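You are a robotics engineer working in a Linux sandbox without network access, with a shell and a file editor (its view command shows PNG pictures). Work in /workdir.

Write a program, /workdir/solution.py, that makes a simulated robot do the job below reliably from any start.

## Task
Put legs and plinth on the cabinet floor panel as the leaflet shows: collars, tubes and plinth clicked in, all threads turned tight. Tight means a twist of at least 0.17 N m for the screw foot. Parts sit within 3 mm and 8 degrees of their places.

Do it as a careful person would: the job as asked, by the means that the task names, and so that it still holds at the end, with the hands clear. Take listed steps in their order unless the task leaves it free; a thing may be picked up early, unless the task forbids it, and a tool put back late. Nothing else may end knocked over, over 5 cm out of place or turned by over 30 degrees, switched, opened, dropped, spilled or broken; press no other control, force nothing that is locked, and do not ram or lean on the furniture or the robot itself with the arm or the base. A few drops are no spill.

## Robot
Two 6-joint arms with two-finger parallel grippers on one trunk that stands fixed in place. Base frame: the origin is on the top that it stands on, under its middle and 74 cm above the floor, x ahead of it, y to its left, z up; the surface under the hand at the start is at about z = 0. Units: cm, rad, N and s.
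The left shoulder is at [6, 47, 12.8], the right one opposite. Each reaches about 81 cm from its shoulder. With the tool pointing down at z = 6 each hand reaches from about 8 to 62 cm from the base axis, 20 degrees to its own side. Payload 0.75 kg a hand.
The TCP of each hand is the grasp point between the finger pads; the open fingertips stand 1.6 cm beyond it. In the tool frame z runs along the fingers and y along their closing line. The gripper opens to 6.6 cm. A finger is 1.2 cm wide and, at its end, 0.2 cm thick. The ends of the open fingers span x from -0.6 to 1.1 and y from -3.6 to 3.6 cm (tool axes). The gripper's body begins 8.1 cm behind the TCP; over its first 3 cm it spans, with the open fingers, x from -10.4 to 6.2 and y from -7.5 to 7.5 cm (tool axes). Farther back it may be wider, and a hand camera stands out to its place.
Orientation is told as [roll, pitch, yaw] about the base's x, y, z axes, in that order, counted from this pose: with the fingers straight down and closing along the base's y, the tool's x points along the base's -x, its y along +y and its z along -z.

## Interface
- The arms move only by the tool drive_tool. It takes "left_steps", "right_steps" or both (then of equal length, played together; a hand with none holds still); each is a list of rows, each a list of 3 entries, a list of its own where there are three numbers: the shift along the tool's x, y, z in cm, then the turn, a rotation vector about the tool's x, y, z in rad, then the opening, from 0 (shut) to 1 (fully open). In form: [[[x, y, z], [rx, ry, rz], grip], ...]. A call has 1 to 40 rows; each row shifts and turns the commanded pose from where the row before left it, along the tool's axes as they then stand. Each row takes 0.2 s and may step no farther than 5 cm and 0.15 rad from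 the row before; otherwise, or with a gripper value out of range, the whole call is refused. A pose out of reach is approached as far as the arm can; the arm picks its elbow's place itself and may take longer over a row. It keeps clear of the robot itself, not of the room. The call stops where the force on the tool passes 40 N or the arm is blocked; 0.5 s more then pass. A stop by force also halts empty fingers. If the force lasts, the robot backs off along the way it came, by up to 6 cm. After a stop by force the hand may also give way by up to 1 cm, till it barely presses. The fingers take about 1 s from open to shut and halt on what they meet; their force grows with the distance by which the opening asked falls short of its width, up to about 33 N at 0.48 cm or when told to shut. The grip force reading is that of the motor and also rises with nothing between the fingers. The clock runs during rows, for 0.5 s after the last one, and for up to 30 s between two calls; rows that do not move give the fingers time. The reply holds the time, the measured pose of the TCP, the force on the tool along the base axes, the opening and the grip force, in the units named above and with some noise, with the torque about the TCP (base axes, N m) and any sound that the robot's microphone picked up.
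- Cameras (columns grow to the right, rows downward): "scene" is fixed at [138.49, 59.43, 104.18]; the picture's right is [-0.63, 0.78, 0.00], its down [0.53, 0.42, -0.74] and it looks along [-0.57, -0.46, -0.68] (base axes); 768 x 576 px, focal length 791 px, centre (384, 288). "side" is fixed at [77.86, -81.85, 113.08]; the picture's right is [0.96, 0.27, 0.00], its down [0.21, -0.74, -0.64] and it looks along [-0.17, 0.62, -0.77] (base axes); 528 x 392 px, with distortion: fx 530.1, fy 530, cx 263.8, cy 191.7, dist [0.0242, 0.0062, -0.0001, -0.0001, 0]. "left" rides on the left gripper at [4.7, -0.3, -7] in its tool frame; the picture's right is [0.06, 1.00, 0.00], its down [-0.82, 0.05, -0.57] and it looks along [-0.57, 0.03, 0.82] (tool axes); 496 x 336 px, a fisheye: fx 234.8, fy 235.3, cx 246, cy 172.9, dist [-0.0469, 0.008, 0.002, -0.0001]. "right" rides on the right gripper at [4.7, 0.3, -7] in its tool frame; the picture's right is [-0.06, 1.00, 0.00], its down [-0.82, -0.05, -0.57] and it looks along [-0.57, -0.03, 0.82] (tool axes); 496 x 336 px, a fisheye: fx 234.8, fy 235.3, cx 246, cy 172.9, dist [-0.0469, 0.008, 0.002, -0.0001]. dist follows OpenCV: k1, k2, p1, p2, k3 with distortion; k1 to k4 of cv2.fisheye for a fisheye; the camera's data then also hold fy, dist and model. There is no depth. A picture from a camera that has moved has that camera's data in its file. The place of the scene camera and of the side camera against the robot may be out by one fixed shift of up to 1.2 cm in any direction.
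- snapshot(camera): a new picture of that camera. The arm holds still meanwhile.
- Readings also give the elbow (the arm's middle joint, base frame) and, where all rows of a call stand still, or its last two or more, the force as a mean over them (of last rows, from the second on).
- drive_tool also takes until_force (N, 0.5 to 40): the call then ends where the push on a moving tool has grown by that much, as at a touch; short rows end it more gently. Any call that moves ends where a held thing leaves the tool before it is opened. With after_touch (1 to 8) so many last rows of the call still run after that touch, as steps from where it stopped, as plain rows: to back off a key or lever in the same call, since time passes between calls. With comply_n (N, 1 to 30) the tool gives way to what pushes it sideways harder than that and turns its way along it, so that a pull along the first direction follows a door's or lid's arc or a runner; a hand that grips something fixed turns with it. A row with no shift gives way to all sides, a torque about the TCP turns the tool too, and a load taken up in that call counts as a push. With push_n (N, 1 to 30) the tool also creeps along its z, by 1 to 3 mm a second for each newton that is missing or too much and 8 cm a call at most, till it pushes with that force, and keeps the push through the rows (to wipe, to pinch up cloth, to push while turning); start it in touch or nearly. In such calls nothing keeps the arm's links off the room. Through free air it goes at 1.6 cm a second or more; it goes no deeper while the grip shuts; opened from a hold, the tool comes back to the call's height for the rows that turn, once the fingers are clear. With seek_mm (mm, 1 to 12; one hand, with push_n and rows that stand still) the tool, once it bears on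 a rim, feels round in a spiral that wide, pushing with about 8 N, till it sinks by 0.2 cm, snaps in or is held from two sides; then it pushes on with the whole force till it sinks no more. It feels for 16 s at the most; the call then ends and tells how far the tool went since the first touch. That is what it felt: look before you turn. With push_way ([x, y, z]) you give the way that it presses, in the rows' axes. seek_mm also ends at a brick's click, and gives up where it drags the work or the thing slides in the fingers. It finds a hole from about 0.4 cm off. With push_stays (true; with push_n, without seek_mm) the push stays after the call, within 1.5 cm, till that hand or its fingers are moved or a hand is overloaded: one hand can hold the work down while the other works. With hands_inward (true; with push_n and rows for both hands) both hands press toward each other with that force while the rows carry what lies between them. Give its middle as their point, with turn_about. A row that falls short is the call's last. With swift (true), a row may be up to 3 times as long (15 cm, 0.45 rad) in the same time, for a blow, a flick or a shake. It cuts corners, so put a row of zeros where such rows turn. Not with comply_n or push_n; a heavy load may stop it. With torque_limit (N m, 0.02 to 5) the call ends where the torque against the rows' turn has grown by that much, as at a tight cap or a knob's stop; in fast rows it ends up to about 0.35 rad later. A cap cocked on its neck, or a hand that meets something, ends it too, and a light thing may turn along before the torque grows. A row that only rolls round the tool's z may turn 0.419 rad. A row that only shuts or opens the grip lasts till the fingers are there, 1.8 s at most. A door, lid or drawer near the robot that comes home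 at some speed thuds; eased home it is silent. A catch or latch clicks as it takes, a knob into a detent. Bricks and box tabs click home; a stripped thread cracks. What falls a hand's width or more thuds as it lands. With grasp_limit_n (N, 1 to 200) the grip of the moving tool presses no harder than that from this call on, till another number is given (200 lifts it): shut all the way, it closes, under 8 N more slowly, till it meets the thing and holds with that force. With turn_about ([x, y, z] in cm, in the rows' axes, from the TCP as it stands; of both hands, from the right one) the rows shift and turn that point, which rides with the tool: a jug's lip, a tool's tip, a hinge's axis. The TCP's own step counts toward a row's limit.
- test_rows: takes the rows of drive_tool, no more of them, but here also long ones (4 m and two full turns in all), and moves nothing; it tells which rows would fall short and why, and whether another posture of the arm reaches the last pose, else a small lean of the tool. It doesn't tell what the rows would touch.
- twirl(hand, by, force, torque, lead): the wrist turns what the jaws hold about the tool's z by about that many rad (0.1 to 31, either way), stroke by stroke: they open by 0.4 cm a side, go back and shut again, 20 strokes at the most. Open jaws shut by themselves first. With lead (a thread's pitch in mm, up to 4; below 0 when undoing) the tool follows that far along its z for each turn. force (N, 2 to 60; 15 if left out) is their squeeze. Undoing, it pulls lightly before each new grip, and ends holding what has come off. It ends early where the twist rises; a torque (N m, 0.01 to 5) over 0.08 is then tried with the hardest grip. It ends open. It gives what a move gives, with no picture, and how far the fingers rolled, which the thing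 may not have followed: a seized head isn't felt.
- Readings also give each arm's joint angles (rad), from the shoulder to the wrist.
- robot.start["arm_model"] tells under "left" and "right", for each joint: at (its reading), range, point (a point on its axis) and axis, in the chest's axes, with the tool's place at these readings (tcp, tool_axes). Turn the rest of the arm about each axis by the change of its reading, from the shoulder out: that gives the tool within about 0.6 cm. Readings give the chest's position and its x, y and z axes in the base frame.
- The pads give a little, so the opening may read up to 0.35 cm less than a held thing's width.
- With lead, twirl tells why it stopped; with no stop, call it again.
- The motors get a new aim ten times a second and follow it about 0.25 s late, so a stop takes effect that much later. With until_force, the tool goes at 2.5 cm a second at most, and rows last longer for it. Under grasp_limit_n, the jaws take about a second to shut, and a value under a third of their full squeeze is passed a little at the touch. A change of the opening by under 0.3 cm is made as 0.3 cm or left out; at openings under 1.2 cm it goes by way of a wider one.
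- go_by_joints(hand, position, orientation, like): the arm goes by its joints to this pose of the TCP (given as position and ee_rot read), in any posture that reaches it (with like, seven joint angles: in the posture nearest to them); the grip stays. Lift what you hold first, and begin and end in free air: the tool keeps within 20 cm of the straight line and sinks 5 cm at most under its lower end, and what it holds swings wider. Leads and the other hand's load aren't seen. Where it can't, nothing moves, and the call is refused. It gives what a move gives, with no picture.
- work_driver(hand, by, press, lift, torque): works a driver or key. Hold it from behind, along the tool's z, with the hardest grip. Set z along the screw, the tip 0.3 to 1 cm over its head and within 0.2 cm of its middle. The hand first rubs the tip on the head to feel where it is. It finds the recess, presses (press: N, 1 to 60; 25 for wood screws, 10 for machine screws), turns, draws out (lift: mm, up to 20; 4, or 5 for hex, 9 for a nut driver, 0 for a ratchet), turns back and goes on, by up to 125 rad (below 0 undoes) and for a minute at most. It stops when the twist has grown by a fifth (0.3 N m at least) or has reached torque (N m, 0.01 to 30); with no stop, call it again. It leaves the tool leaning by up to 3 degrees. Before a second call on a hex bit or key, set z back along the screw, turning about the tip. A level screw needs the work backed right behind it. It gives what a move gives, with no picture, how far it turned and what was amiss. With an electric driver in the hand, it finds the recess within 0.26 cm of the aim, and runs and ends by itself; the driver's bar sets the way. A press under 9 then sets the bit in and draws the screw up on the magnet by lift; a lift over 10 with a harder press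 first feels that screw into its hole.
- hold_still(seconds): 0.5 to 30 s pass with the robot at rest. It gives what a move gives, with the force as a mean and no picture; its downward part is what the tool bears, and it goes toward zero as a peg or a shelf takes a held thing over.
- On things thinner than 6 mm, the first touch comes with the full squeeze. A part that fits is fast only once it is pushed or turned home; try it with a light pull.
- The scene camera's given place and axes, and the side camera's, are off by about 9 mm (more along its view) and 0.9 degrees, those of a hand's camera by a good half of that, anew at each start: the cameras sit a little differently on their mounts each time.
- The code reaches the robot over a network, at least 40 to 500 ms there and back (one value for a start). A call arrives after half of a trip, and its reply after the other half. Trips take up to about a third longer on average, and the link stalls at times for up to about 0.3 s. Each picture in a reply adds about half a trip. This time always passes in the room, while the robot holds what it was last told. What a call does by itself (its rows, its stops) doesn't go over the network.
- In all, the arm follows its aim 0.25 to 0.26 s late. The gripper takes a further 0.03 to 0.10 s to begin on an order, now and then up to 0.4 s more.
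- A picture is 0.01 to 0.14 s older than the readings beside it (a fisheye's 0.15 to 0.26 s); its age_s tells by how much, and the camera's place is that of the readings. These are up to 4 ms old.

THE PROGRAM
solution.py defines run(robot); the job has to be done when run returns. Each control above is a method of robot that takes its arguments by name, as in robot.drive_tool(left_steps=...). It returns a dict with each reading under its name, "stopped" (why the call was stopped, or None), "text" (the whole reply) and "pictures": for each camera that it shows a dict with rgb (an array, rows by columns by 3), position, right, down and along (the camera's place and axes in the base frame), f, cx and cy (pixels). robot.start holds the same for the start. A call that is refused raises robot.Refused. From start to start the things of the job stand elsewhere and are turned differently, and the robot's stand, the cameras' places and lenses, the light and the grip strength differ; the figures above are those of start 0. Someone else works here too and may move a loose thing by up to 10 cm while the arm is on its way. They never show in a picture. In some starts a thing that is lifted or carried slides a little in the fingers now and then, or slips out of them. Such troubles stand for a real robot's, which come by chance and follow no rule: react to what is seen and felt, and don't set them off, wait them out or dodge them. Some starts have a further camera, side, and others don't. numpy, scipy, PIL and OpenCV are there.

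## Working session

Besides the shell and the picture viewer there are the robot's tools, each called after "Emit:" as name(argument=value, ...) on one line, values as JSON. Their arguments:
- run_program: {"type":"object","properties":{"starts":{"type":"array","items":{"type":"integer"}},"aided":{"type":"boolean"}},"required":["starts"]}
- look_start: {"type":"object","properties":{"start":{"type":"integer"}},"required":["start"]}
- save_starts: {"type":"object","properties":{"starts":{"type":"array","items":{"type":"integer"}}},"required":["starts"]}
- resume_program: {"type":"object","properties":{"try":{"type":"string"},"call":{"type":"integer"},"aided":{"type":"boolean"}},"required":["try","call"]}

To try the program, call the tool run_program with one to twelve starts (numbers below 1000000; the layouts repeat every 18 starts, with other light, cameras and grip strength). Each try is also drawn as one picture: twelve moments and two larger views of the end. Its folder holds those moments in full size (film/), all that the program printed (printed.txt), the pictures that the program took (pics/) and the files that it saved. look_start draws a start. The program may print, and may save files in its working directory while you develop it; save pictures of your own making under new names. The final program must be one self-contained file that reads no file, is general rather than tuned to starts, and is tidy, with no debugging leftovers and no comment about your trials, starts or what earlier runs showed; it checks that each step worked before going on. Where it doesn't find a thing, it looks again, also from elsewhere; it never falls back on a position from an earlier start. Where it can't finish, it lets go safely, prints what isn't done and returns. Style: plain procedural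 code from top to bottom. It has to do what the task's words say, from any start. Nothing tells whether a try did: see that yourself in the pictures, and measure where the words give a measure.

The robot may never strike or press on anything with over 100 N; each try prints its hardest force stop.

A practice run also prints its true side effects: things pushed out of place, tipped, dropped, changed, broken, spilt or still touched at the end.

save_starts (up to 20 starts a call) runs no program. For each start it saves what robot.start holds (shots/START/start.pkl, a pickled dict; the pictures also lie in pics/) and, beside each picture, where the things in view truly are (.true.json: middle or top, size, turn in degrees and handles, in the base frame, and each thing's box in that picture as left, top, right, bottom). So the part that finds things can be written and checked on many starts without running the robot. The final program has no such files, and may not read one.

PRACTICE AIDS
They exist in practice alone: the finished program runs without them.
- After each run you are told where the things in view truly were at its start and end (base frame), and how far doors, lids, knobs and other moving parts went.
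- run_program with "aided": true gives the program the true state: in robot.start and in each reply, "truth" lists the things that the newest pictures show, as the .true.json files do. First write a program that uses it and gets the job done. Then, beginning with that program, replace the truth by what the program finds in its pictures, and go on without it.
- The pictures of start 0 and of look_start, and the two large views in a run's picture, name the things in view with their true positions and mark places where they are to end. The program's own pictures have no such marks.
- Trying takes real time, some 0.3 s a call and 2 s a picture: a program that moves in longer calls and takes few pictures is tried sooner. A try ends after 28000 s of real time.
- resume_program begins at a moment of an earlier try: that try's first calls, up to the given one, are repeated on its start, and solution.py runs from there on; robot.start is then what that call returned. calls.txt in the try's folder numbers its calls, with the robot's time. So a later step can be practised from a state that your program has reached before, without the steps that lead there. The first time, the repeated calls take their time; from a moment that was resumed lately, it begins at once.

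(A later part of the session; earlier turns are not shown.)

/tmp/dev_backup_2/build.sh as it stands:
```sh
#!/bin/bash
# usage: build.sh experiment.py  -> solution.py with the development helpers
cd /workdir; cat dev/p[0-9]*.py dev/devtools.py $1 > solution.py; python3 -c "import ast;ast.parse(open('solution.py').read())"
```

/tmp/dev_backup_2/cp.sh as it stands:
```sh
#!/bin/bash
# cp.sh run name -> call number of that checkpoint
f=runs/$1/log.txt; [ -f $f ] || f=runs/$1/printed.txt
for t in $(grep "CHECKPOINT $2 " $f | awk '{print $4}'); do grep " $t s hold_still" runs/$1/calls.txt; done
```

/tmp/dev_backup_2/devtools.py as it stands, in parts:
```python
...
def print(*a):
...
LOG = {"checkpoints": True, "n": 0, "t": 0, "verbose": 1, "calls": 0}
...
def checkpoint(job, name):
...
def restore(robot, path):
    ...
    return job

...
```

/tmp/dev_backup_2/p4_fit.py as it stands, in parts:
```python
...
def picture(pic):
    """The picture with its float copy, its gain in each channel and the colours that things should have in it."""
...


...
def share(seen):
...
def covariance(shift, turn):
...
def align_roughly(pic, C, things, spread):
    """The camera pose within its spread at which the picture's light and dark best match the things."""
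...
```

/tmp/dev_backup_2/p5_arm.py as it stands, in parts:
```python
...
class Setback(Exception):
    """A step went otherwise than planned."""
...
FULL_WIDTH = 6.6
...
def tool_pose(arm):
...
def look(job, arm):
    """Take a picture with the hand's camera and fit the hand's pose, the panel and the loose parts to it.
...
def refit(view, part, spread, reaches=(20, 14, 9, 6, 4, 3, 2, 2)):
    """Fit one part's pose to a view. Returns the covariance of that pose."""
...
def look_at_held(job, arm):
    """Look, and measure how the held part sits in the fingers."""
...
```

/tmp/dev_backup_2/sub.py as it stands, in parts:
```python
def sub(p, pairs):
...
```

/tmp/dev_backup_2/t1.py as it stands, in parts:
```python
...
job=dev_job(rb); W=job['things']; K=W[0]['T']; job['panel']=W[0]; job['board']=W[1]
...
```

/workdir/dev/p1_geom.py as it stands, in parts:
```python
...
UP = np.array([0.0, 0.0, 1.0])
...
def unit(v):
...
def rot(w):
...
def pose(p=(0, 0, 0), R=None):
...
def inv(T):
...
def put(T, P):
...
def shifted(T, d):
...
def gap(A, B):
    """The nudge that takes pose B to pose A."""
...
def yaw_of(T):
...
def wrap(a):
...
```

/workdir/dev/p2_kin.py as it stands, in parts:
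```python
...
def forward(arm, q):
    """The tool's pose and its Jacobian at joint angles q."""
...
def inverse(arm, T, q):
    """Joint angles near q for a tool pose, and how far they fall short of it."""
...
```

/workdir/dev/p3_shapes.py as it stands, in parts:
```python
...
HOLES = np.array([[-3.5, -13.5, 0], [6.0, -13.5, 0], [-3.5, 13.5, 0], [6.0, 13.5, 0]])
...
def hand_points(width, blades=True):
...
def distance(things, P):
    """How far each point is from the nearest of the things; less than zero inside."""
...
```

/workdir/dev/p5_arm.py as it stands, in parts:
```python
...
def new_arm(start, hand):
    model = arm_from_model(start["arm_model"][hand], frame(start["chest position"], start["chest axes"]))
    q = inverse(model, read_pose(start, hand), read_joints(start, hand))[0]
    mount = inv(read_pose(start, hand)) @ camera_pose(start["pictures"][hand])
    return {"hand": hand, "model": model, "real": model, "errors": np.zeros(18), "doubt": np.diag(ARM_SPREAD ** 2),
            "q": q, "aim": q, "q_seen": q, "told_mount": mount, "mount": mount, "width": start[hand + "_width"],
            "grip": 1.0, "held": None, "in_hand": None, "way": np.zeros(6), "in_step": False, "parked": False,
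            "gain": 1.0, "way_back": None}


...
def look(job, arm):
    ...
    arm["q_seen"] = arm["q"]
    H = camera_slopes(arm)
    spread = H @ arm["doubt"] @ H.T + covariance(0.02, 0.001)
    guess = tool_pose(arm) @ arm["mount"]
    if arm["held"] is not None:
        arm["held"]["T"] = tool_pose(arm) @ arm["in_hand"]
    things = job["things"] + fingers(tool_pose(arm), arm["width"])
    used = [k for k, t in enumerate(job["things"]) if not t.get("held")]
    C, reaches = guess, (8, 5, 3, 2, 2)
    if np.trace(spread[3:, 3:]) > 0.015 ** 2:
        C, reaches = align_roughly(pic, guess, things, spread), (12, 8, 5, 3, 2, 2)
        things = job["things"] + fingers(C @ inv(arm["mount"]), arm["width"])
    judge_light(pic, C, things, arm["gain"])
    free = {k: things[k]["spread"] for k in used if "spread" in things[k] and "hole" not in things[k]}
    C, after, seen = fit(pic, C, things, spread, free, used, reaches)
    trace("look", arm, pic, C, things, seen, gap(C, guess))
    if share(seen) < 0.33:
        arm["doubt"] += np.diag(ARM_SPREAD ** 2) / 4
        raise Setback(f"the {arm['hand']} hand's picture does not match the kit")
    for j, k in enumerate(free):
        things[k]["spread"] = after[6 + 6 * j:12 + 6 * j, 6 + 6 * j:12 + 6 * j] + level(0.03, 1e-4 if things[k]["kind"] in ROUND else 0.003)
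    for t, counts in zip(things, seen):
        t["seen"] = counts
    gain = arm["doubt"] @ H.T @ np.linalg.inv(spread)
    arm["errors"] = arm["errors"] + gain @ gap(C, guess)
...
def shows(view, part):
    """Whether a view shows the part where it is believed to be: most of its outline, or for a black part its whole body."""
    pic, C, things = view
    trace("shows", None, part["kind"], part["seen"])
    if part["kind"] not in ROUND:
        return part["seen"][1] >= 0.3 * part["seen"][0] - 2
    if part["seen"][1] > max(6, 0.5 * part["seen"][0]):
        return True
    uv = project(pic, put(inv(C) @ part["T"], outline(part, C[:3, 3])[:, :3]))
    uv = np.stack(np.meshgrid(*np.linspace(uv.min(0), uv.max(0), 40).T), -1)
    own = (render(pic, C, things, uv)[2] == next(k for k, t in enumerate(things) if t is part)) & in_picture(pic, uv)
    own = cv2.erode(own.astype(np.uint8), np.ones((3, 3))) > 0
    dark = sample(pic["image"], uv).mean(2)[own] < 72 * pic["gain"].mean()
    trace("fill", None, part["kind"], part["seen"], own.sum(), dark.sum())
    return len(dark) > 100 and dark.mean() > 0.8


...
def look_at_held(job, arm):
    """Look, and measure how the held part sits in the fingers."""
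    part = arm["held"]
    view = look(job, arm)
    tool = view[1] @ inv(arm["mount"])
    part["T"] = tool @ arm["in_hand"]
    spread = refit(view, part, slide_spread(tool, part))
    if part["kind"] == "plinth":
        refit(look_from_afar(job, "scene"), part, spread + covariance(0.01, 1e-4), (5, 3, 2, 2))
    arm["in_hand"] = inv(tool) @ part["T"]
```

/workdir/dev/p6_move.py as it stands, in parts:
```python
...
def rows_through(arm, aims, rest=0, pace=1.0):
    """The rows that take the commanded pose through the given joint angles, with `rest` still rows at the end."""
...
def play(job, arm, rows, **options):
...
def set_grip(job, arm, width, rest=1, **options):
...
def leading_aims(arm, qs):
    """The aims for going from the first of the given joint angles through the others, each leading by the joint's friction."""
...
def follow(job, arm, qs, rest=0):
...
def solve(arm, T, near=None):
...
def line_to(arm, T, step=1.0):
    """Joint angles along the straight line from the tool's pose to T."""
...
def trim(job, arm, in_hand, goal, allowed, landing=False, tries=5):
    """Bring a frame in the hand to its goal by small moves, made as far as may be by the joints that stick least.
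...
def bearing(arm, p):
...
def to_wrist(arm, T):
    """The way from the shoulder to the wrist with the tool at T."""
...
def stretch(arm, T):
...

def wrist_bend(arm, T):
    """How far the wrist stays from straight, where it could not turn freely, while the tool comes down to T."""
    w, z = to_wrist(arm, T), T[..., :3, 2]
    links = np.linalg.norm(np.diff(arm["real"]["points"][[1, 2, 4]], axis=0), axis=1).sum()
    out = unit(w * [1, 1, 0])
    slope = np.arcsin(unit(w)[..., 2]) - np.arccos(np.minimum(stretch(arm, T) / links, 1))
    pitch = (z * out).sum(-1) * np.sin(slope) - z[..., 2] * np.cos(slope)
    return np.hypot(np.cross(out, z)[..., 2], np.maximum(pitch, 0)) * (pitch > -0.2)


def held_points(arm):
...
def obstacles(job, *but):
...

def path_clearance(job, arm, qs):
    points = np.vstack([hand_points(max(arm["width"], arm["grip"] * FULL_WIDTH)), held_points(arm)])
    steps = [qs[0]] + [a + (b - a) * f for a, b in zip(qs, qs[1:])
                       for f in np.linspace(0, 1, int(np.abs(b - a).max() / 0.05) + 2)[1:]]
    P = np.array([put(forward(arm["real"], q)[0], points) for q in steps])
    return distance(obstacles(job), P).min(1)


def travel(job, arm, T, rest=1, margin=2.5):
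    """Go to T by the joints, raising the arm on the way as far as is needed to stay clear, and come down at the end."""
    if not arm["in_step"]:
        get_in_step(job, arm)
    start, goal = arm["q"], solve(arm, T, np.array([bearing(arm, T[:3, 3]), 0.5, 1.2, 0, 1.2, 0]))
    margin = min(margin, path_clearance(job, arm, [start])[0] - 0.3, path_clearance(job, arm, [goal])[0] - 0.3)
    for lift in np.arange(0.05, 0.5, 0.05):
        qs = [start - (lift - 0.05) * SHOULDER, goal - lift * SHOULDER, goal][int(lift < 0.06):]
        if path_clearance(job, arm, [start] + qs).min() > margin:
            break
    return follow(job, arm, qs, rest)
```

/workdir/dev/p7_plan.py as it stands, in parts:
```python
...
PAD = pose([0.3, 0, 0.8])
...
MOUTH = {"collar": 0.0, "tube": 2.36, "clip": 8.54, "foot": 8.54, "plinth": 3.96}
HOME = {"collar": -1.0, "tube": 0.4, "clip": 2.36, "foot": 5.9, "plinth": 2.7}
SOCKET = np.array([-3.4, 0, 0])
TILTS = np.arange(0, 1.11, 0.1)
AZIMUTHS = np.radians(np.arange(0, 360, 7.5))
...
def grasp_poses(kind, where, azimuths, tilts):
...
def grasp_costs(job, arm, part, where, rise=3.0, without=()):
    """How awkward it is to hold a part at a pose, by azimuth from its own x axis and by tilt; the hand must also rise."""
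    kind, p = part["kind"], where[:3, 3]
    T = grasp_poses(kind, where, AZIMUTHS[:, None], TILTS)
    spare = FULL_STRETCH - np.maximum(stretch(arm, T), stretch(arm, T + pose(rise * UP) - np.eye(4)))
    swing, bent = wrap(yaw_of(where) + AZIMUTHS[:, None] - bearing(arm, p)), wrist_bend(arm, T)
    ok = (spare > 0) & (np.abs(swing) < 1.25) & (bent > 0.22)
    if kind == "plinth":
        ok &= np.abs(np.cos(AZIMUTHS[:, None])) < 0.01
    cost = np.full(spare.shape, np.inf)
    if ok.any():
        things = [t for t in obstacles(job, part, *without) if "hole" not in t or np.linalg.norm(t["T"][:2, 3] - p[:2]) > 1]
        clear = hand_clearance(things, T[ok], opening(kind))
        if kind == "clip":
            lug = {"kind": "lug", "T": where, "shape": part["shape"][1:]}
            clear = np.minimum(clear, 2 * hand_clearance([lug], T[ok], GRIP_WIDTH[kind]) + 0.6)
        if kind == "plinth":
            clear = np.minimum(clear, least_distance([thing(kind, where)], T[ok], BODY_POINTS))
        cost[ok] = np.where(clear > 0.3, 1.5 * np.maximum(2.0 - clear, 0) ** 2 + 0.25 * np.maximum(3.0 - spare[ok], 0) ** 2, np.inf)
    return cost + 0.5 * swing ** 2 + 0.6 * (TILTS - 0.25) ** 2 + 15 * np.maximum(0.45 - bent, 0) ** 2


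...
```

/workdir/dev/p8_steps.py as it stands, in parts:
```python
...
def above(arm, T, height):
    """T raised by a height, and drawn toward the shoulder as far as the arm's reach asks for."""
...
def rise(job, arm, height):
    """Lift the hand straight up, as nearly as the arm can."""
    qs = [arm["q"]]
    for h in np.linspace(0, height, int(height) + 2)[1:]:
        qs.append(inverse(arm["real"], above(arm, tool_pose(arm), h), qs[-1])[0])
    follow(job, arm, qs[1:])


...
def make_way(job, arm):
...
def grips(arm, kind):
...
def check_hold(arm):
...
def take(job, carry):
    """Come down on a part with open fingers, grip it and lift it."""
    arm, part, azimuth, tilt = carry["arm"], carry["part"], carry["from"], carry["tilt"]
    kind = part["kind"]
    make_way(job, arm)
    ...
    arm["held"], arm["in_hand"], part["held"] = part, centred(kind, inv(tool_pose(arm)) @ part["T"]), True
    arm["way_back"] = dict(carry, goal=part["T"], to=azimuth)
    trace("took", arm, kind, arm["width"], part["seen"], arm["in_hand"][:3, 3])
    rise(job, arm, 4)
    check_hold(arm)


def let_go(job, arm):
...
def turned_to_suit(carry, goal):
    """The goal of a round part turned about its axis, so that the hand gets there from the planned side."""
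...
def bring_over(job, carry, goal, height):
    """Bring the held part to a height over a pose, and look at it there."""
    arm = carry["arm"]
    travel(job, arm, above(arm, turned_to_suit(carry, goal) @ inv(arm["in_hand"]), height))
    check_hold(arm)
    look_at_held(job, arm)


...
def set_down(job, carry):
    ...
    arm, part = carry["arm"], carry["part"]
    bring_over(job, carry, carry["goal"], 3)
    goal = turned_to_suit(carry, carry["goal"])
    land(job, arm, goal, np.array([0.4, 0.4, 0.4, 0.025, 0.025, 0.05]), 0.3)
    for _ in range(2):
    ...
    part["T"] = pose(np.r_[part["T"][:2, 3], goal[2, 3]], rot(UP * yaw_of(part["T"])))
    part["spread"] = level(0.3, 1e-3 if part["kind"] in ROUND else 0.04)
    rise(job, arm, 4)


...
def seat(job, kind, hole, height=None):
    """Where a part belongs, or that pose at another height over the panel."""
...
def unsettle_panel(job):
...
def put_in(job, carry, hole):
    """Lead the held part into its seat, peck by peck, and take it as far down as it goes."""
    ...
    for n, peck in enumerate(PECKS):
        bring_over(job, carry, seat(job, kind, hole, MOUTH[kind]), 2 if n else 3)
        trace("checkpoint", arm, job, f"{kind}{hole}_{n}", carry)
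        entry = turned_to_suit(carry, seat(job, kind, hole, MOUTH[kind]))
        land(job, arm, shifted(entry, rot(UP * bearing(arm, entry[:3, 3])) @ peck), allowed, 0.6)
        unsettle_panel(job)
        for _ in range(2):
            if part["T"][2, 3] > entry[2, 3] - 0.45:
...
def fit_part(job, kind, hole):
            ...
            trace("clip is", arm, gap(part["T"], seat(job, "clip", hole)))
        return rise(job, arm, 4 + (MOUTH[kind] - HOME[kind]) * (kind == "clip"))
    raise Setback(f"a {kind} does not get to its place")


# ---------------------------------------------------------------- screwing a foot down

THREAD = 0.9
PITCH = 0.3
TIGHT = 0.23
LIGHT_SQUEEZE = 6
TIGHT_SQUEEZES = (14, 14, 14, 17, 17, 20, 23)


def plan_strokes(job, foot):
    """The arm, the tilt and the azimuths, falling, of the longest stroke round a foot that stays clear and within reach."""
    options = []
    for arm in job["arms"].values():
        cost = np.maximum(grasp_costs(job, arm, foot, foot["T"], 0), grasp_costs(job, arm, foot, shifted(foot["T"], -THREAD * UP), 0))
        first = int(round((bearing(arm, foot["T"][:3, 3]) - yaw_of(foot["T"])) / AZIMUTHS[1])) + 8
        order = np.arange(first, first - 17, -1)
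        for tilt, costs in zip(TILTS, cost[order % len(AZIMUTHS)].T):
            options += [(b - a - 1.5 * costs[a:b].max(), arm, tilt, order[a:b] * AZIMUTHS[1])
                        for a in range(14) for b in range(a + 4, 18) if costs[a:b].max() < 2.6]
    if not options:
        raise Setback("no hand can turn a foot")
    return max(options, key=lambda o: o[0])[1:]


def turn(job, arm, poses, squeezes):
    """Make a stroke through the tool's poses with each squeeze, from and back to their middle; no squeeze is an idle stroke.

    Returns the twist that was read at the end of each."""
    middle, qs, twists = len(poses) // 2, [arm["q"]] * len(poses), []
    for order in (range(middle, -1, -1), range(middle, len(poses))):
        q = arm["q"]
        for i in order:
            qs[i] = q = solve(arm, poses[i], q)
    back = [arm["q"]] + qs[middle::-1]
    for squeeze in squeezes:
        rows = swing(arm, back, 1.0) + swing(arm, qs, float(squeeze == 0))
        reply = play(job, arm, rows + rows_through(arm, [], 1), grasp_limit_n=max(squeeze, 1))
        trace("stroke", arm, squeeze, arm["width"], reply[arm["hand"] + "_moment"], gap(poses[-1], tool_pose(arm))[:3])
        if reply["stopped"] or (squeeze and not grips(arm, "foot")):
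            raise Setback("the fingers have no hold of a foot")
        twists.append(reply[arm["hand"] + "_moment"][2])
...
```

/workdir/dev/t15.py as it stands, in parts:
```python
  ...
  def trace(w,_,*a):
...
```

View /tmp/a.png

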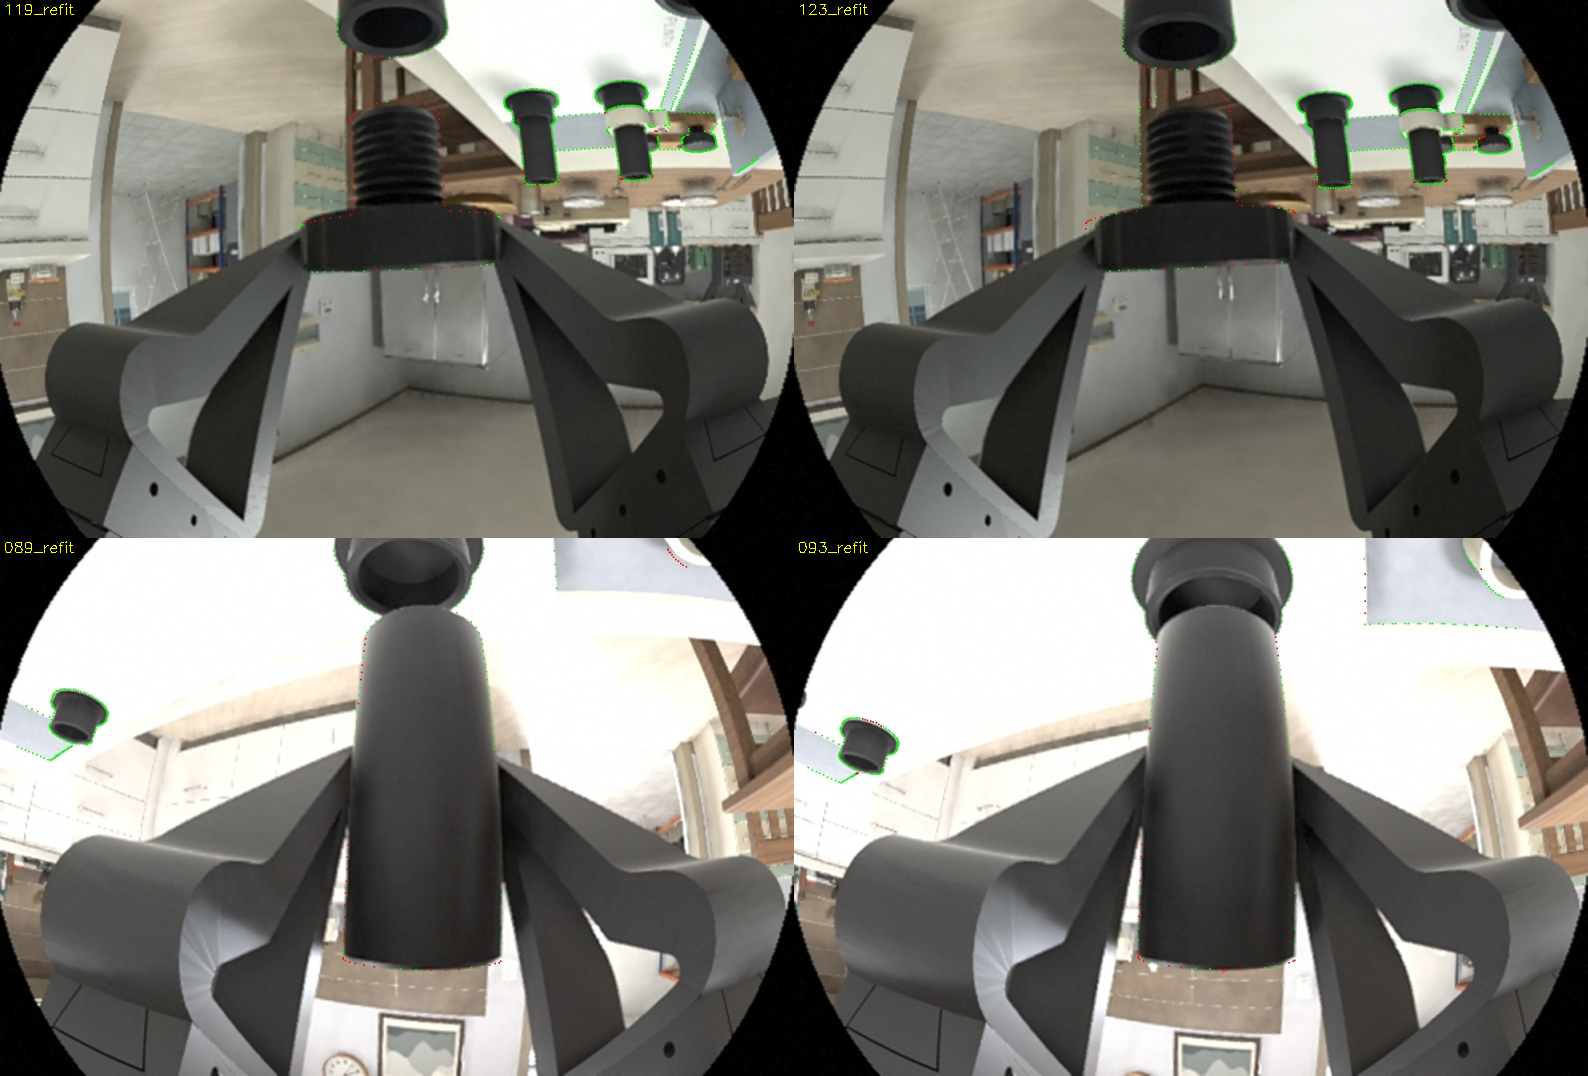

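```bash
cd /workdir/dev; cp -r /workdir/dev /tmp/dev_backup_3; python3 - <<'E'
from sub import sub
sub('p5_arm.py',[
('''    C, reaches = guess, (8, 5, 3, 2, 2)
    if np.trace(spread[3:, 3:]) > 0.015 ** 2:
        C, reaches = align_roughly(pic, guess, things, spread), (12, 8, 5, 3, 2, 2)
''','''    C, reaches, least_share = guess, (8, 5, 3, 2, 2), 0.19
    if np.trace(spread[3:, 3:]) > 0.015 ** 2:
        C, reaches, least_share = align_roughly(pic, guess, things, spread), (12, 8, 5, 3, 2, 2), 0.33
'''),
('if share(seen) < 0.33:','if share(seen) < least_share:'),
('return part["seen"][1] >= 0.3 * part["seen"][0] - 2','return part["seen"][1] >= (0.3 if part["kind"] == "clip" else 0.15) * part["seen"][0] - 2'),
('''    part["T"] = tool @ arm["in_hand"]
    spread = refit''','''    part["T"] = tool @ arm["as_taken"]
    spread = refit'''),
('"in_hand": None, ','"in_hand": None, "as_taken": None, '),
])
sub('p6_move.py',[
('''def wrist_bend(arm, T):
    """How far the wrist stays from straight, where it could not turn freely, while the tool comes down to T."""
    w, z = to_wrist(arm, T), T[..., :3, 2]
    links = np.linalg.norm(np.diff(arm["real"]["points"][[1, 2, 4]], axis=0), axis=1).sum()
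    out = unit(w * [1, 1, 0])
    slope = np.arcsin(unit(w)[..., 2]) - np.arccos(np.minimum(stretch(arm, T) / links, 1))
    pitch''','''def posture(arm, T):
    """With the tool at T: the level direction in which the arm reaches out, and the slopes of its upper arm and forearm."""
    w = to_wrist(arm, T)
    links = np.linalg.norm(np.diff(arm["real"]["points"][[1, 2, 4]], axis=0), axis=1).sum()
    slope, fold = np.arcsin(unit(w)[..., 2]), np.arccos(np.minimum(stretch(arm, T) / links, 1))
    return unit(w * [1, 1, 0]), slope + fold, slope - fold


def elbow_clearance(job, arm, T):
    """How far the upper arm's outer end stays from the leaflet's room with the tool at T."""
    out, slope, _ = posture(arm, T)
    along = out * np.cos(slope)[..., None] + UP * np.sin(slope)[..., None]
    return np.min([distance(job["kept_clear"], arm["real"]["points"][1] + r * along) for r in (24, 30)], 0)


def wrist_bend(arm, T):
    """How far the wrist stays from straight, where it could not turn freely, while the tool comes down to T."""
    (out, _, slope), z = posture(arm, T), T[..., :3, 2]
    pitch'''),
('''def path_clearance(job, arm, qs):
    points = np.vstack([hand_points(max(arm["width"], arm["grip"] * FULL_WIDTH)), held_points(arm)])
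    steps = [qs[0]] + [a + (b - a) * f for a, b in zip(qs, qs[1:])
                       for f in np.linspace(0, 1, int(np.abs(b - a).max() / 0.05) + 2)[1:]]
    P = np.array([put(forward(arm["real"], q)[0], points) for q in steps])
    return distance(obstacles(job), P).min(1)
''','''def clearances(job, arm, poses):
    """How far the hand and its load stay from everything at each of the tool's poses."""
    points = np.vstack([hand_points(max(arm["width"], arm["grip"] * FULL_WIDTH)), held_points(arm)])
    return distance(obstacles(job), np.array([put(T, points) for T in poses])).min(1)


def path_clearance(job, arm, qs):
    steps = [qs[0]] + [a + (b - a) * f for a, b in zip(qs, qs[1:])
                       for f in np.linspace(0, 1, int(np.abs(b - a).max() / 0.05) + 2)[1:]]
    return clearances(job, arm, [forward(arm["real"], q)[0] for q in steps]).min()
'''),
('path_clearance(job, arm, [start])[0] - 0.3, path_clearance(job, arm, [goal])[0] - 0.3','path_clearance(job, arm, [start]) - 0.3, path_clearance(job, arm, [goal]) - 0.3'),
('path_clearance(job, arm, [start] + qs).min() > margin','path_clearance(job, arm, [start] + qs) > margin'),
])
sub('p7_plan.py',[
('TILTS = np.arange(0, 1.11, 0.1)','TILTS = np.arange(0, 1.01, 0.1)'),
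('''wrist_bend(arm, T)
    ok = (spare > 0) & (np.abs(swing) < 1.25) & (bent > 0.22)''','''wrist_bend(arm, T)
    elbow = elbow_clearance(job, arm, T)
    ok = (spare > 0) & (np.abs(swing) < 1.25) & (bent > 0.22) & (elbow > 2.5)'''),
('+ 15 * np.maximum(0.45 - bent, 0) ** 2','+ 15 * np.maximum(0.45 - bent, 0) ** 2 + 0.2 * np.maximum(4 - elbow, 0) ** 2'),
])
sub('p8_steps.py',[
('''    for h in np.linspace(0, height, int(height) + 2)[1:]:
        qs.append(inverse(arm["real"], above(arm, tool_pose(arm), h), qs[-1])[0])
    follow(job, arm, qs[1:])
''','''    for h in np.linspace(0, max(height, 0.5), int(max(height, 0.5)) + 2)[1:]:
        qs.append(inverse(arm["real"], above(arm, tool_pose(arm), h), qs[-1])[0])
    follow(job, arm, qs[1:])


def lift_clear(job, arm):
    """Lift the hand straight up till it and its load are well clear of everything."""
    heights = np.arange(3, 14)
    clear = clearances(job, arm, [above(arm, tool_pose(arm), h) for h in heights])
    rise(job, arm, heights[np.argmax(clear >= min(3, clear.max()))])
'''),
('''    arm["way_back"] = dict(carry, goal=part["T"], to=azimuth)''','''    arm["as_taken"], arm["way_back"] = arm["in_hand"], dict(carry, goal=part["T"], to=azimuth)'''),
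('''    rise(job, arm, 4)
    check_hold(arm)''','''    lift_clear(job, arm)
    check_hold(arm)'''),
('''    """Bring the held part to a height over a pose, and look at it there."""
    arm = carry["arm"]
    travel(job, arm, above(arm, turned_to_suit(carry, goal) @ inv(arm["in_hand"]), height))
    check_hold(arm)
    look_at_held(job, arm)
''','''    """Bring the held part to a height over a pose."""
    arm = carry["arm"]
    travel(job, arm, above(arm, turned_to_suit(carry, goal) @ inv(arm["in_hand"]), height))
    check_hold(arm)
'''),
('''    bring_over(job, carry, carry["goal"], 3)
''','''    bring_over(job, carry, carry["goal"], 3)
    look_at_held(job, arm)
'''),
('''else 0.04)
    rise(job, arm, 4)''','''else 0.04)
    lift_clear(job, arm)'''),
('''2 if n else 3)
''','''2 if n else 3)
        if peck.any():
            look(job, arm)
        else:
            look_at_held(job, arm)
'''),
('''        return rise(job, arm, 4 + (MOUTH[kind] - HOME[kind]) * (kind == "clip"))''','''        return lift_clear(job, arm)'''),
])
s=open('p8_steps.py').read()
i=s.index('# ---------------------------------------------------------------- screwing a foot down')
open('p8_steps.py','w').write(s[:i].rstrip('\n')+'\n')
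open('p8t_screw.py','w').write('''

# ---------------------------------------------------------------- screwing a foot down

THREAD = 0.9
PITCH = 0.3
TIGHT = 0.23
LIGHT_SQUEEZE = 6
TIGHT_SQUEEZES = (12, 12, 14, 14, 17, 20, 23)
# Where the foot's rim lies between the pads during a stroke, from the usual grip point, in the tool's axes.
RIM_GRIP = np.array([0.0, 0, 0.0])


def plan_strokes(job, foot):
    """The arm, the tilt and the azimuths, falling, of the longest stroke round a foot that stays clear and within reach."""
    options = []
    for arm in job["arms"].values():
        cost = np.maximum(grasp_costs(job, arm, foot, foot["T"], 0), grasp_costs(job, arm, foot, shifted(foot["T"], -THREAD * UP), 0))
        first = int(round((bearing(arm, foot["T"][:3, 3]) - yaw_of(foot["T"])) / AZIMUTHS[1])) + 8
        order = np.arange(first, first - 17, -1)
        for tilt, costs in zip(TILTS, cost[order % len(AZIMUTHS)].T):
            options += [(b - a - 1.5 * costs[a:b].max(), arm, tilt, order[a:b] * AZIMUTHS[1])
                        for a in range(14) for b in range(a + 4, 18) if costs[a:b].max() < 2.6]
    if not options:
        raise Setback("no hand can turn a foot")
    return max(options, key=lambda o: o[0])[1:]


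def rim_pose(foot, azimuth, tilt):
    return grasp_poses("foot", foot["T"], azimuth, tilt) @ pose(-RIM_GRIP)


def swing(job, arm, foot, azimuth, tilt, squeeze=0, pull=np.zeros(3)):
    """Go round a foot to an azimuth, with open fingers or gripping it and moving it by `pull` on the way."""
    along = tool_pose(arm)[:3, 1]
    way = wrap(yaw_of(foot["T"]) + azimuth + np.pi / 2 - np.arctan2(along[1], along[0]))
    qs = [arm["q"]]
    for f in np.linspace(0, 1, int(abs(way) / 0.135) + 2)[1:]:
        qs.append(solve(arm, shifted(rim_pose(foot, azimuth - (1 - f) * way, tilt), f * pull), qs[-1]))
    arm["grip"] = float(squeeze == 0)
    rows = rows_through(arm, [], 1) + rows_through(arm, leading_aims(arm, qs), 1, 1.3)
    return play(job, arm, rows, grasp_limit_n=squeeze or 200)


def height_left(job, arm, foot):
    """Look at a foot in its tube: how far it still has to go down."""
    unsettle_panel(job)
    refit(look(job, arm), foot, covariance([0.03, 0.03, 0.2], 1e-3), (14, 9, 6, 4, 3, 2, 2))
    home = seat(job, "foot", foot["hole"])[:3, 3]
    foot["T"] = pose(np.r_[home[:2], foot["T"][2, 3]], foot["T"][:3, :3])
    trace("height", arm, round(foot["T"][2, 3] - home[2], 3), "panel", job["panel"]["T"][:2, 3] - job["panel_at_first"][:2, 3], round(np.degrees(yaw_of(job["panel"]["T"]) - yaw_of(job["panel_at_first"])), 1))
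    return foot["T"][2, 3] - home[2]


def stroke(job, arm, foot, azimuths, tilt, squeeze):
    """Line the open fingers up round a foot, turn it through the azimuths and swing back. Returns the twist at the stroke's end.

    On the way the foot is drawn a little toward where its leg first stood, so that the panel does not creep."""
    trim(job, arm, PAD, rim_pose(foot, azimuths[0], tilt) @ PAD, np.array([0.25, 0.25, 0.25, 0.04, 0.04, 0.1]), tries=3)
    pull = (put(job["panel_at_first"], HOLES[foot["hole"]]) - foot["T"][:3, 3]) * [1, 1, 0]
    pull *= min(0.2, PULL / (np.linalg.norm(pull) + 1e-9))
    reply = swing(job, arm, foot, azimuths[-1], tilt, squeeze, pull)
    trace("stroke", arm, squeeze, arm["width"], reply[arm["hand"] + "_moment"], gap(rim_pose(foot, azimuths[-1], tilt), tool_pose(arm))[:3])
    held = grips(arm, "foot") and not reply["stopped"]
    swing(job, arm, foot, azimuths[0], tilt)
    return reply[arm["hand"] + "_moment"][2] if held or not squeeze else np.nan

PULL = 0.2


def screw_down(job, foot):
    """Run a foot down its thread with a light squeeze, then tighten it by short strokes under which the fingers slip."""
    arm, tilt, azimuths = plan_strokes(job, foot)
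    trace("strokes", arm, arm["hand"], tilt, wrap(azimuths[[0, -1]] + yaw_of(foot["T"])))
    middle = len(azimuths) // 2
    make_way(job, arm)
    arm["grip"] = 1.0
    travel(job, arm, above(arm, rim_pose(foot, azimuths[middle], tilt), 3))
    height_left(job, arm, foot)
    follow(job, arm, line_to(arm, rim_pose(foot, azimuths[middle], tilt)))
    swing(job, arm, foot, azimuths[0], tilt)
    heights, fall = [height_left(job, arm, foot)], PITCH * (azimuths[0] - azimuths[-1]) / (2 * np.pi)
    while heights[-1] > 0.04 and (len(heights) < 5 or heights[-5] - heights[-1] > fall):
        stroke(job, arm, foot, azimuths, tilt, LIGHT_SQUEEZE)
        heights.append(height_left(job, arm, foot))
    short = azimuths[max(middle - 2, 0):middle + 3]
    swing(job, arm, foot, short[0], tilt)
    idle, passes = stroke(job, arm, foot, short, tilt, 0), 0
    for squeeze in TIGHT_SQUEEZES:
        twist = stroke(job, arm, foot, short, tilt, squeeze) - idle
        passes += height_left(job, arm, foot) < 0.2 and twist > TIGHT
        trace("tight", arm, squeeze, twist)
        if passes == 2:
            foot["tight"] = True
            return lift_clear(job, arm)
    raise Setback("a foot does not get tight")
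''')
E
cat t1.py; cd ..; for s in 10 13; do dev/cp.sh 022_start$s foot1_0; dev/cp.sh 022_start$s before_foot1; done; ls dev/p[0-9]*.py
```

```text
# offline planner test: t1.py run [seed ...]; random moves of the target when a seed is given
from off import *
run=sys.argv[1]
def play_job(seed,verbose):
    job=pickle.load(open(f'/workdir/runs/{run}/cp_before_collar3.pkl','rb'))
    for t in job["things"]: t["shape"] = SHAPES[t["kind"]]
    K=job['panel']['T']; rng=np.random.default_rng(seed); n=0; when=rng.integers(0,22) if seed else -1; worst=0
    for kind,hi in STEPS:
        goal=K@pose(HOLES[hi]+HOME[kind]*UP) if kind!='plinth' else K@pose([-6.9,0,2.7])
        for i in range(8):
            t=time.time()
            try: p=next_carry(job,loose_parts(job,kind),goal)
            except Setback as e: print('seed',seed,'FAIL',kind,hi,e,[(t['kind'],t['T'][:2,3]) for t in loose_parts(job)]); return
            part=p['part']
            if n==when and part['kind']!='plinth':
                for _ in range(200):
                    a=rng.uniform(0,7); q=part['T'][:3,3]+rng.uniform(3,10)*np.array([np.cos(a),np.sin(a),0]); q=footing(job,q[None])[0]
                    others=[dict(t, shape=t["shape"][3:]) if t is job["board"] else t for t in obstacles(job, part, job["panel"])]
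                    ring_=footing(job,q+np.array([(2,0,0),(-2,0,0),(0,2,0),(0,-2,0.)]))
                    if abs(q[2]-part['T'][2,3])<.1 and np.ptp(ring_[:,2])<.1 and min(distance(others,q[None]+h*UP)[0] for h in (.5,3))>3.2:
                        print('  seed',seed,'moved',part['kind'],part['T'][:2,3],q[:2]); part['T']=pose(q,rot(UP*rng.uniform(-.3,.3))@part['T'][:3,:3]); break
                when=-1; continue
            arm=p['arm']; T=grasp_poses(part['kind'],part['T'],p['from'],p['tilt']); q0=inverse(arm['real'],T,np.array([bearing(arm, T[:3, 3]), 0.5, 1.2, 0, 1.2, 0]))
            T=grasp_poses(part['kind'],p['goal'],p['to'],p['tilt']); q1=inverse(arm['real'],T,np.array([bearing(arm, T[:3, 3]), 0.5, 1.2, 0, 1.2, 0]))
            if verbose or max(q0[1],q1[1])>.1: print(kind,hi,f'{time.time()-t:.1f}s',arm['hand'],part['kind'],part['T'][:2,3],'->',p['goal'][:2,3],f"yaw {yaw_of(p['goal']):.2f} cost {p['cost']:.1f} tilt {p['tilt']:.1f} wrist {q0[0][3:]} {q1[0][3:]} {q0[1]:.1f} {q1[1]:.1f}")
            part['T']=shifted(p['goal'],np.r_[rng.normal(0,.15,2),0]*(not p['last'])); n+=1
            if p['last']: worst=max(worst,p['cost']); break
        else: print('seed',seed,'LOOP',kind,hi); return
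        part['hole']=hi
    print('seed',seed,'carries',n,'worst',round(worst,1))
for s in sys.argv[2:] or [0]: play_job(int(s),int(s)==0 or len(sys.argv)==3)
452 830.8 s hold_still
424 772.4 s hold_still
430 764.1 s hold_still
402 705.8 s hold_still
dev/p1_geom.py
dev/p2_kin.py
dev/p3_shapes.py
dev/p4_fit.py
dev/p4b_find.py
dev/p5_arm.py
dev/p6_move.py
dev/p7_plan.py
dev/p8_steps.py
dev/p8t_screw.py
dev/p9_job.py
```

```bash
cd /workdir/dev; cat >> devtools.py <<'E'
def snapshot(job, camera):
    r = job["robot"].snapshot(camera=camera); LOG["truth"] = r.get("truth", [])
    return picture(r["pictures"][camera])
def true_near(job, name, p):
    c = [t for t in LOG.get("truth", []) if name in t["name"]]
    return min(c, key=lambda t: np.linalg.norm(np.array(t["centre"]) - p)) if c else None
def resumed(robot, path):
    job = restore(robot, path)
    for arm in job["arms"].values(): arm.setdefault("as_taken", arm["in_hand"])
    return job
E
cat > e12.py <<'E'
def run(robot):
    job = resumed(robot, "/workdir/runs/022_start10/cp_foot1_0.pkl"); carry = job["carry"]; arm, part = carry["arm"], carry["part"]
    goal = put_in(job, carry, 1); let_go(job, arm)
    part["T"], part["hole"] = pose(seat(job, "foot", 1)[:3, 3] * [1, 1, 0] + goal[2, 3] * UP, rot(UP * yaw_of(part["T"]))), 1
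    lift_clear(job, arm); checkpoint(job, "in")
    foot = part
    arm, tilt, azimuths = plan_strokes(job, foot); print("plan", tilt, wrap(azimuths + yaw_of(foot["T"])))
    LOG["verbose"] = 0
    a = 0.75 - yaw_of(foot["T"]); tilt = 0.9
    arm["grip"] = 1.0
    travel(job, arm, above(arm, rim_pose(foot, a, tilt), 3)); height_left(job, arm, foot)
    for dx, dz in [(0, 0), (0, .4), (0, .8), (0, 1.2), (0, 1.6), (0, -.4), (0, -.8), (0, -1.2), (0, -1.6), (.5, 0), (1, 0), (1.4, 0), (-.5, 0), (-1, 0), (-1.4, 0), (0, 0)]:
        T = rim_pose(foot, a, tilt) @ pose([-dx, 0, -dz])
        follow(job, arm, line_to(arm, T), 1); height_left(job, arm, foot)
        T = rim_pose(foot, a, tilt) @ pose([-dx, 0, -dz])
        trim(job, arm, PAD, T @ PAD, np.array([.12, .12, .12, .03, .03, .1]))
        at = put(inv(tool_pose(arm)) @ foot["T"], [0, 0, 3.45])
        set_grip(job, arm, 0, 2, grasp_limit_n=6); w = arm["width"]
        at2 = put(inv(tool_pose(arm)) @ foot["T"], [0, 0, 3.45])
        set_grip(job, arm, 6.6, 1)
        print("WINDOW", dx, dz, at, at2, w)
    lift_clear(job, arm)
E
./build.sh dev/e12.py; cd /workdir/dev; timeout 550 python3 t1.py 022_start10 0
```

```text
collar 3 6.9s right collar [ 43.56 -30.44] -> [55.55  1.52] yaw 0.00 cost 2.7 tilt 0.8 wrist [ 1.53  0.49 -2.18] [ 0.25  0.54 -0.45] 0.0 0.0
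collar 3 0.6s left collar [55.57  1.5 ] -> [64.9  18.11] yaw 0.01 cost 0.4 tilt 0.7 wrist [ 0.41  0.66 -0.74] [-0.08  0.49  0.02] 0.0 0.0
collar 2 9.7s right tube [ 58.92 -21.44] -> [ 43.37 -32.09] yaw 0.00 cost 6.6 tilt 0.3 wrist [ 0.04  1.06 -0.2 ] [ 0.01  0.68 -0.11] 0.0 0.0
collar 2 4.0s right collar [ 66.87 -21.22] -> [55.55  1.52] yaw 0.00 cost 2.7 tilt 0.8 wrist [-0.57  0.47  0.67] [ 0.25  0.54 -0.45] 0.0 0.0
collar 2 0.5s left collar [55.75  1.67] -> [55.4  18.02] yaw 0.01 cost 0.4 tilt 0.7 wrist [ 0.42  0.67 -0.75] [-0.72  0.47  0.95] 0.0 0.0
collar 1 8.5s right tube [ 51.06 -30.52] -> [ 59.45 -39.94] yaw 0.00 cost 1.7 tilt 0.1 wrist [ 0.02  1.09 -0.15] [ 0.01  1.22 -0.11] 0.0 0.0
collar 1 0.3s right collar [ 59.01 -30.44] -> [65.15 -8.89] yaw 0.01 cost 0.5 tilt 0.8 wrist [-1.1   0.47  1.39] [-0.07  0.53 -0.01] 0.0 0.0
collar 0 7.6s right tube [ 43.32 -21.59] -> [ 51.45 -40.02] yaw 0.00 cost 0.2 tilt 0.3 wrist [ 0.04  0.75 -0.19] [-0.    0.73 -0.07] 0.0 0.0
collar 0 0.3s right collar [ 51.27 -21.37] -> [55.65 -8.97] yaw 0.01 cost 0.1 tilt 0.4 wrist [ 0.01  0.68 -0.12] [ 0.02  1.   -0.12] 0.0 0.0
tube 3 3.4s right tube [ 66.81 -30.37] -> [51.55  1.49] yaw 0.00 cost 2.3 tilt 0.7 wrist [-0.02  0.46 -0.08] [ 0.3   0.69 -0.56] 0.0 0.0
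tube 3 0.4s left tube [51.61  1.64] -> [64.9  18.11] yaw 0.01 cost 0.2 tilt 0.6 wrist [ 0.16  0.69 -0.38] [-0.05  0.74 -0.01] 0.0 0.0
tube 1 0.3s right tube [ 43.29 -32.04] -> [65.15 -8.89] yaw 0.01 cost 0.6 tilt 0.9 wrist [ 1.89  0.49 -2.45] [ 0.49  0.48 -0.73] 0.0 0.0
tube 2 3.1s right tube [ 51.26 -40.12] -> [51.55  1.49] yaw 0.00 cost 2.4 tilt 0.7 wrist [-1.06  0.42  1.39] [ 0.3   0.69 -0.56] 0.0 0.0
tube 2 0.4s left tube [51.69  1.5 ] -> [55.4  18.02] yaw 0.01 cost 0.2 tilt 0.6 wrist [ 0.16  0.7  -0.37] [ 0.01  0.52 -0.12] 0.0 0.0
tube 0 0.1s right tube [ 59.35 -39.93] -> [55.65 -8.97] yaw 0.01 cost 0.1 tilt 0.5 wrist [-0.    0.56 -0.09] [ 0.02  0.88 -0.13] 0.0 0.0
clip 0 4.2s left clip [64.08 39.86] -> [55.53  3.52] yaw 0.00 cost 6.6 tilt 0.7 wrist [ 0.77  0.49 -1.23] [-0.29  0.5   0.33] 0.0 0.0
clip 0 1.2s right clip [55.38  3.49] -> [55.65 -8.97] yaw 0.01 cost 3.5 tilt 0.8 wrist [-0.52  0.76  0.66] [-0.6   0.43  0.69] 0.0 0.0
clip 2 0.3s left clip [64.02 30.71] -> [55.4  18.02] yaw 0.01 cost 0.0 tilt 0.3 wrist [ 0.06  1.   -0.28] [-0.05  1.    0.06] 0.0 0.0
foot 1 6.1s left foot [43.34 39.61] -> [55.53  3.52] yaw 0.00 cost 3.4 tilt 0.6 wrist [ 0.89  0.47 -1.53] [ 0.21  0.75 -0.47] 0.0 0.0
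foot 1 0.6s right foot [55.43  3.51] -> [65.15 -8.89] yaw 0.01 cost 1.3 tilt 0.9 wrist [-0.56  0.53  0.61] [ 0.18  0.53 -0.33] 0.0 0.0
foot 0 4.7s left foot [52.03 39.69] -> [55.53  3.52] yaw 0.00 cost 3.2 tilt 0.6 wrist [ 0.7   0.44 -1.18] [ 0.21  0.75 -0.47] 0.0 0.0
foot 0 0.6s right foot [55.34  3.75] -> [55.65 -8.97] yaw 0.01 cost 1.4 tilt 0.9 wrist [-0.56  0.54  0.61] [-0.68  0.43  0.75] 0.0 0.0
foot 3 0.4s left foot [43.43 30.61] -> [64.9  18.11] yaw 0.01 cost 0.5 tilt 0.7 wrist [ 1.15  0.5  -1.83] [-0.06  0.68 -0.  ] 0.0 0.0
foot 2 0.3s left foot [52.13 30.69] -> [55.4  18.02] yaw 0.01 cost 0.0 tilt 0.3 wrist [-0.02  0.76 -0.03] [ 0.    1.16 -0.11] 0.0 0.0
plinth 0 0.0s left plinth [43.95  4.47] -> [52.12  4.49] yaw 0.01 cost 1.0 tilt 0.5 wrist [ 0.45  0.94 -1.15] [ 0.43  1.2  -1.14] 0.0 0.0
seed 0 carries 25 worst 3.5
```

Emit:
resume_program(try="022_start10", call=452, aided=true)

```text
start 10: the program ran to its end; ended at 990 s after 123 calls; force stops 0; side effects: none; picture: runs/023_start10/film.png
truly, at the start (base frame, cm): plinth clip middle [63.5, 31.7, 1.7], turned 90.0 degrees; plinth clip middle [63.5, 40.7, 1.7], turned 90.0 degrees; leg collar middle [66.7, -20.5, 2.6], turned 90.0 degrees; leg tube middle [66.7, -29.5, 5.0], turned 90.0 degrees; screw foot middle [52.5, 31.7, 3.0], turned 90.0 degrees; leg collar middle [58.9, -29.5, 2.6], turned 90.0 degrees; leg tube middle [58.9, -20.5, 5.0], turned 90.0 degrees; screw foot middle [43.8, 31.7, 3.0], turned 90.0 degrees; leg collar middle [51.1, -20.5, 2.6], turned 90.0 degrees; leg tube middle [51.1, -29.5, 5.0], turned 90.0 degrees; screw foot middle [52.5, 40.7, 3.0], turned 90.0 degrees; leg collar middle [43.3, -29.5, 2.6], turned 90.0 degrees; leg tube middle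 [43.3, -20.5, 5.0], turned 90.0 degrees; screw foot middle [43.8, 40.7, 3.0], turned 90.0 degrees; plinth middle [42.9, 5.5, 5.5], turned 90.0 degrees
truly, at the end (base frame, cm): plinth clip middle [54.5, -8.0, 5.9], turned 90.0 degrees; plinth clip middle [54.5, 18.8, 5.9], turned 91.0 degrees; leg collar middle [55.4, 18.9, 3.4], turned 159.0 degrees; leg tube middle [64.9, 18.9, 7.2], turned 159.0 degrees; screw foot middle [52.5, 31.7, 3.0], turned 90.0 degrees; leg collar middle [65.0, -8.1, 3.4], turned 130.0 degrees; leg tube middle [65.0, -8.1, 7.2], turned 83.0 degrees; screw foot middle [43.8, 31.7, 3.0], turned 90.0 degrees; leg collar middle [55.5, -8.1, 3.4], turned 98.0 degrees; leg tube middle [55.5, -8.1, 7.2], turned 107.0 degrees; screw foot middle [65.0, -8.1, 11.5], turned 74.0 degrees; leg collar middle [64.9, 18.9, 3.4], turned 112.0 degrees; leg tube middle [55.4, 18.9, 7.2], turned 121.0 degrees; screw foot middle [43.8, 40.7, 3.0], turned 90.0 degrees; plinth middle [42.9, 5.5, 5.5], turned 90.0 degrees; cabinet floor panel middle [59.0, 5.4, 1.8], turned 90.0 degrees
```

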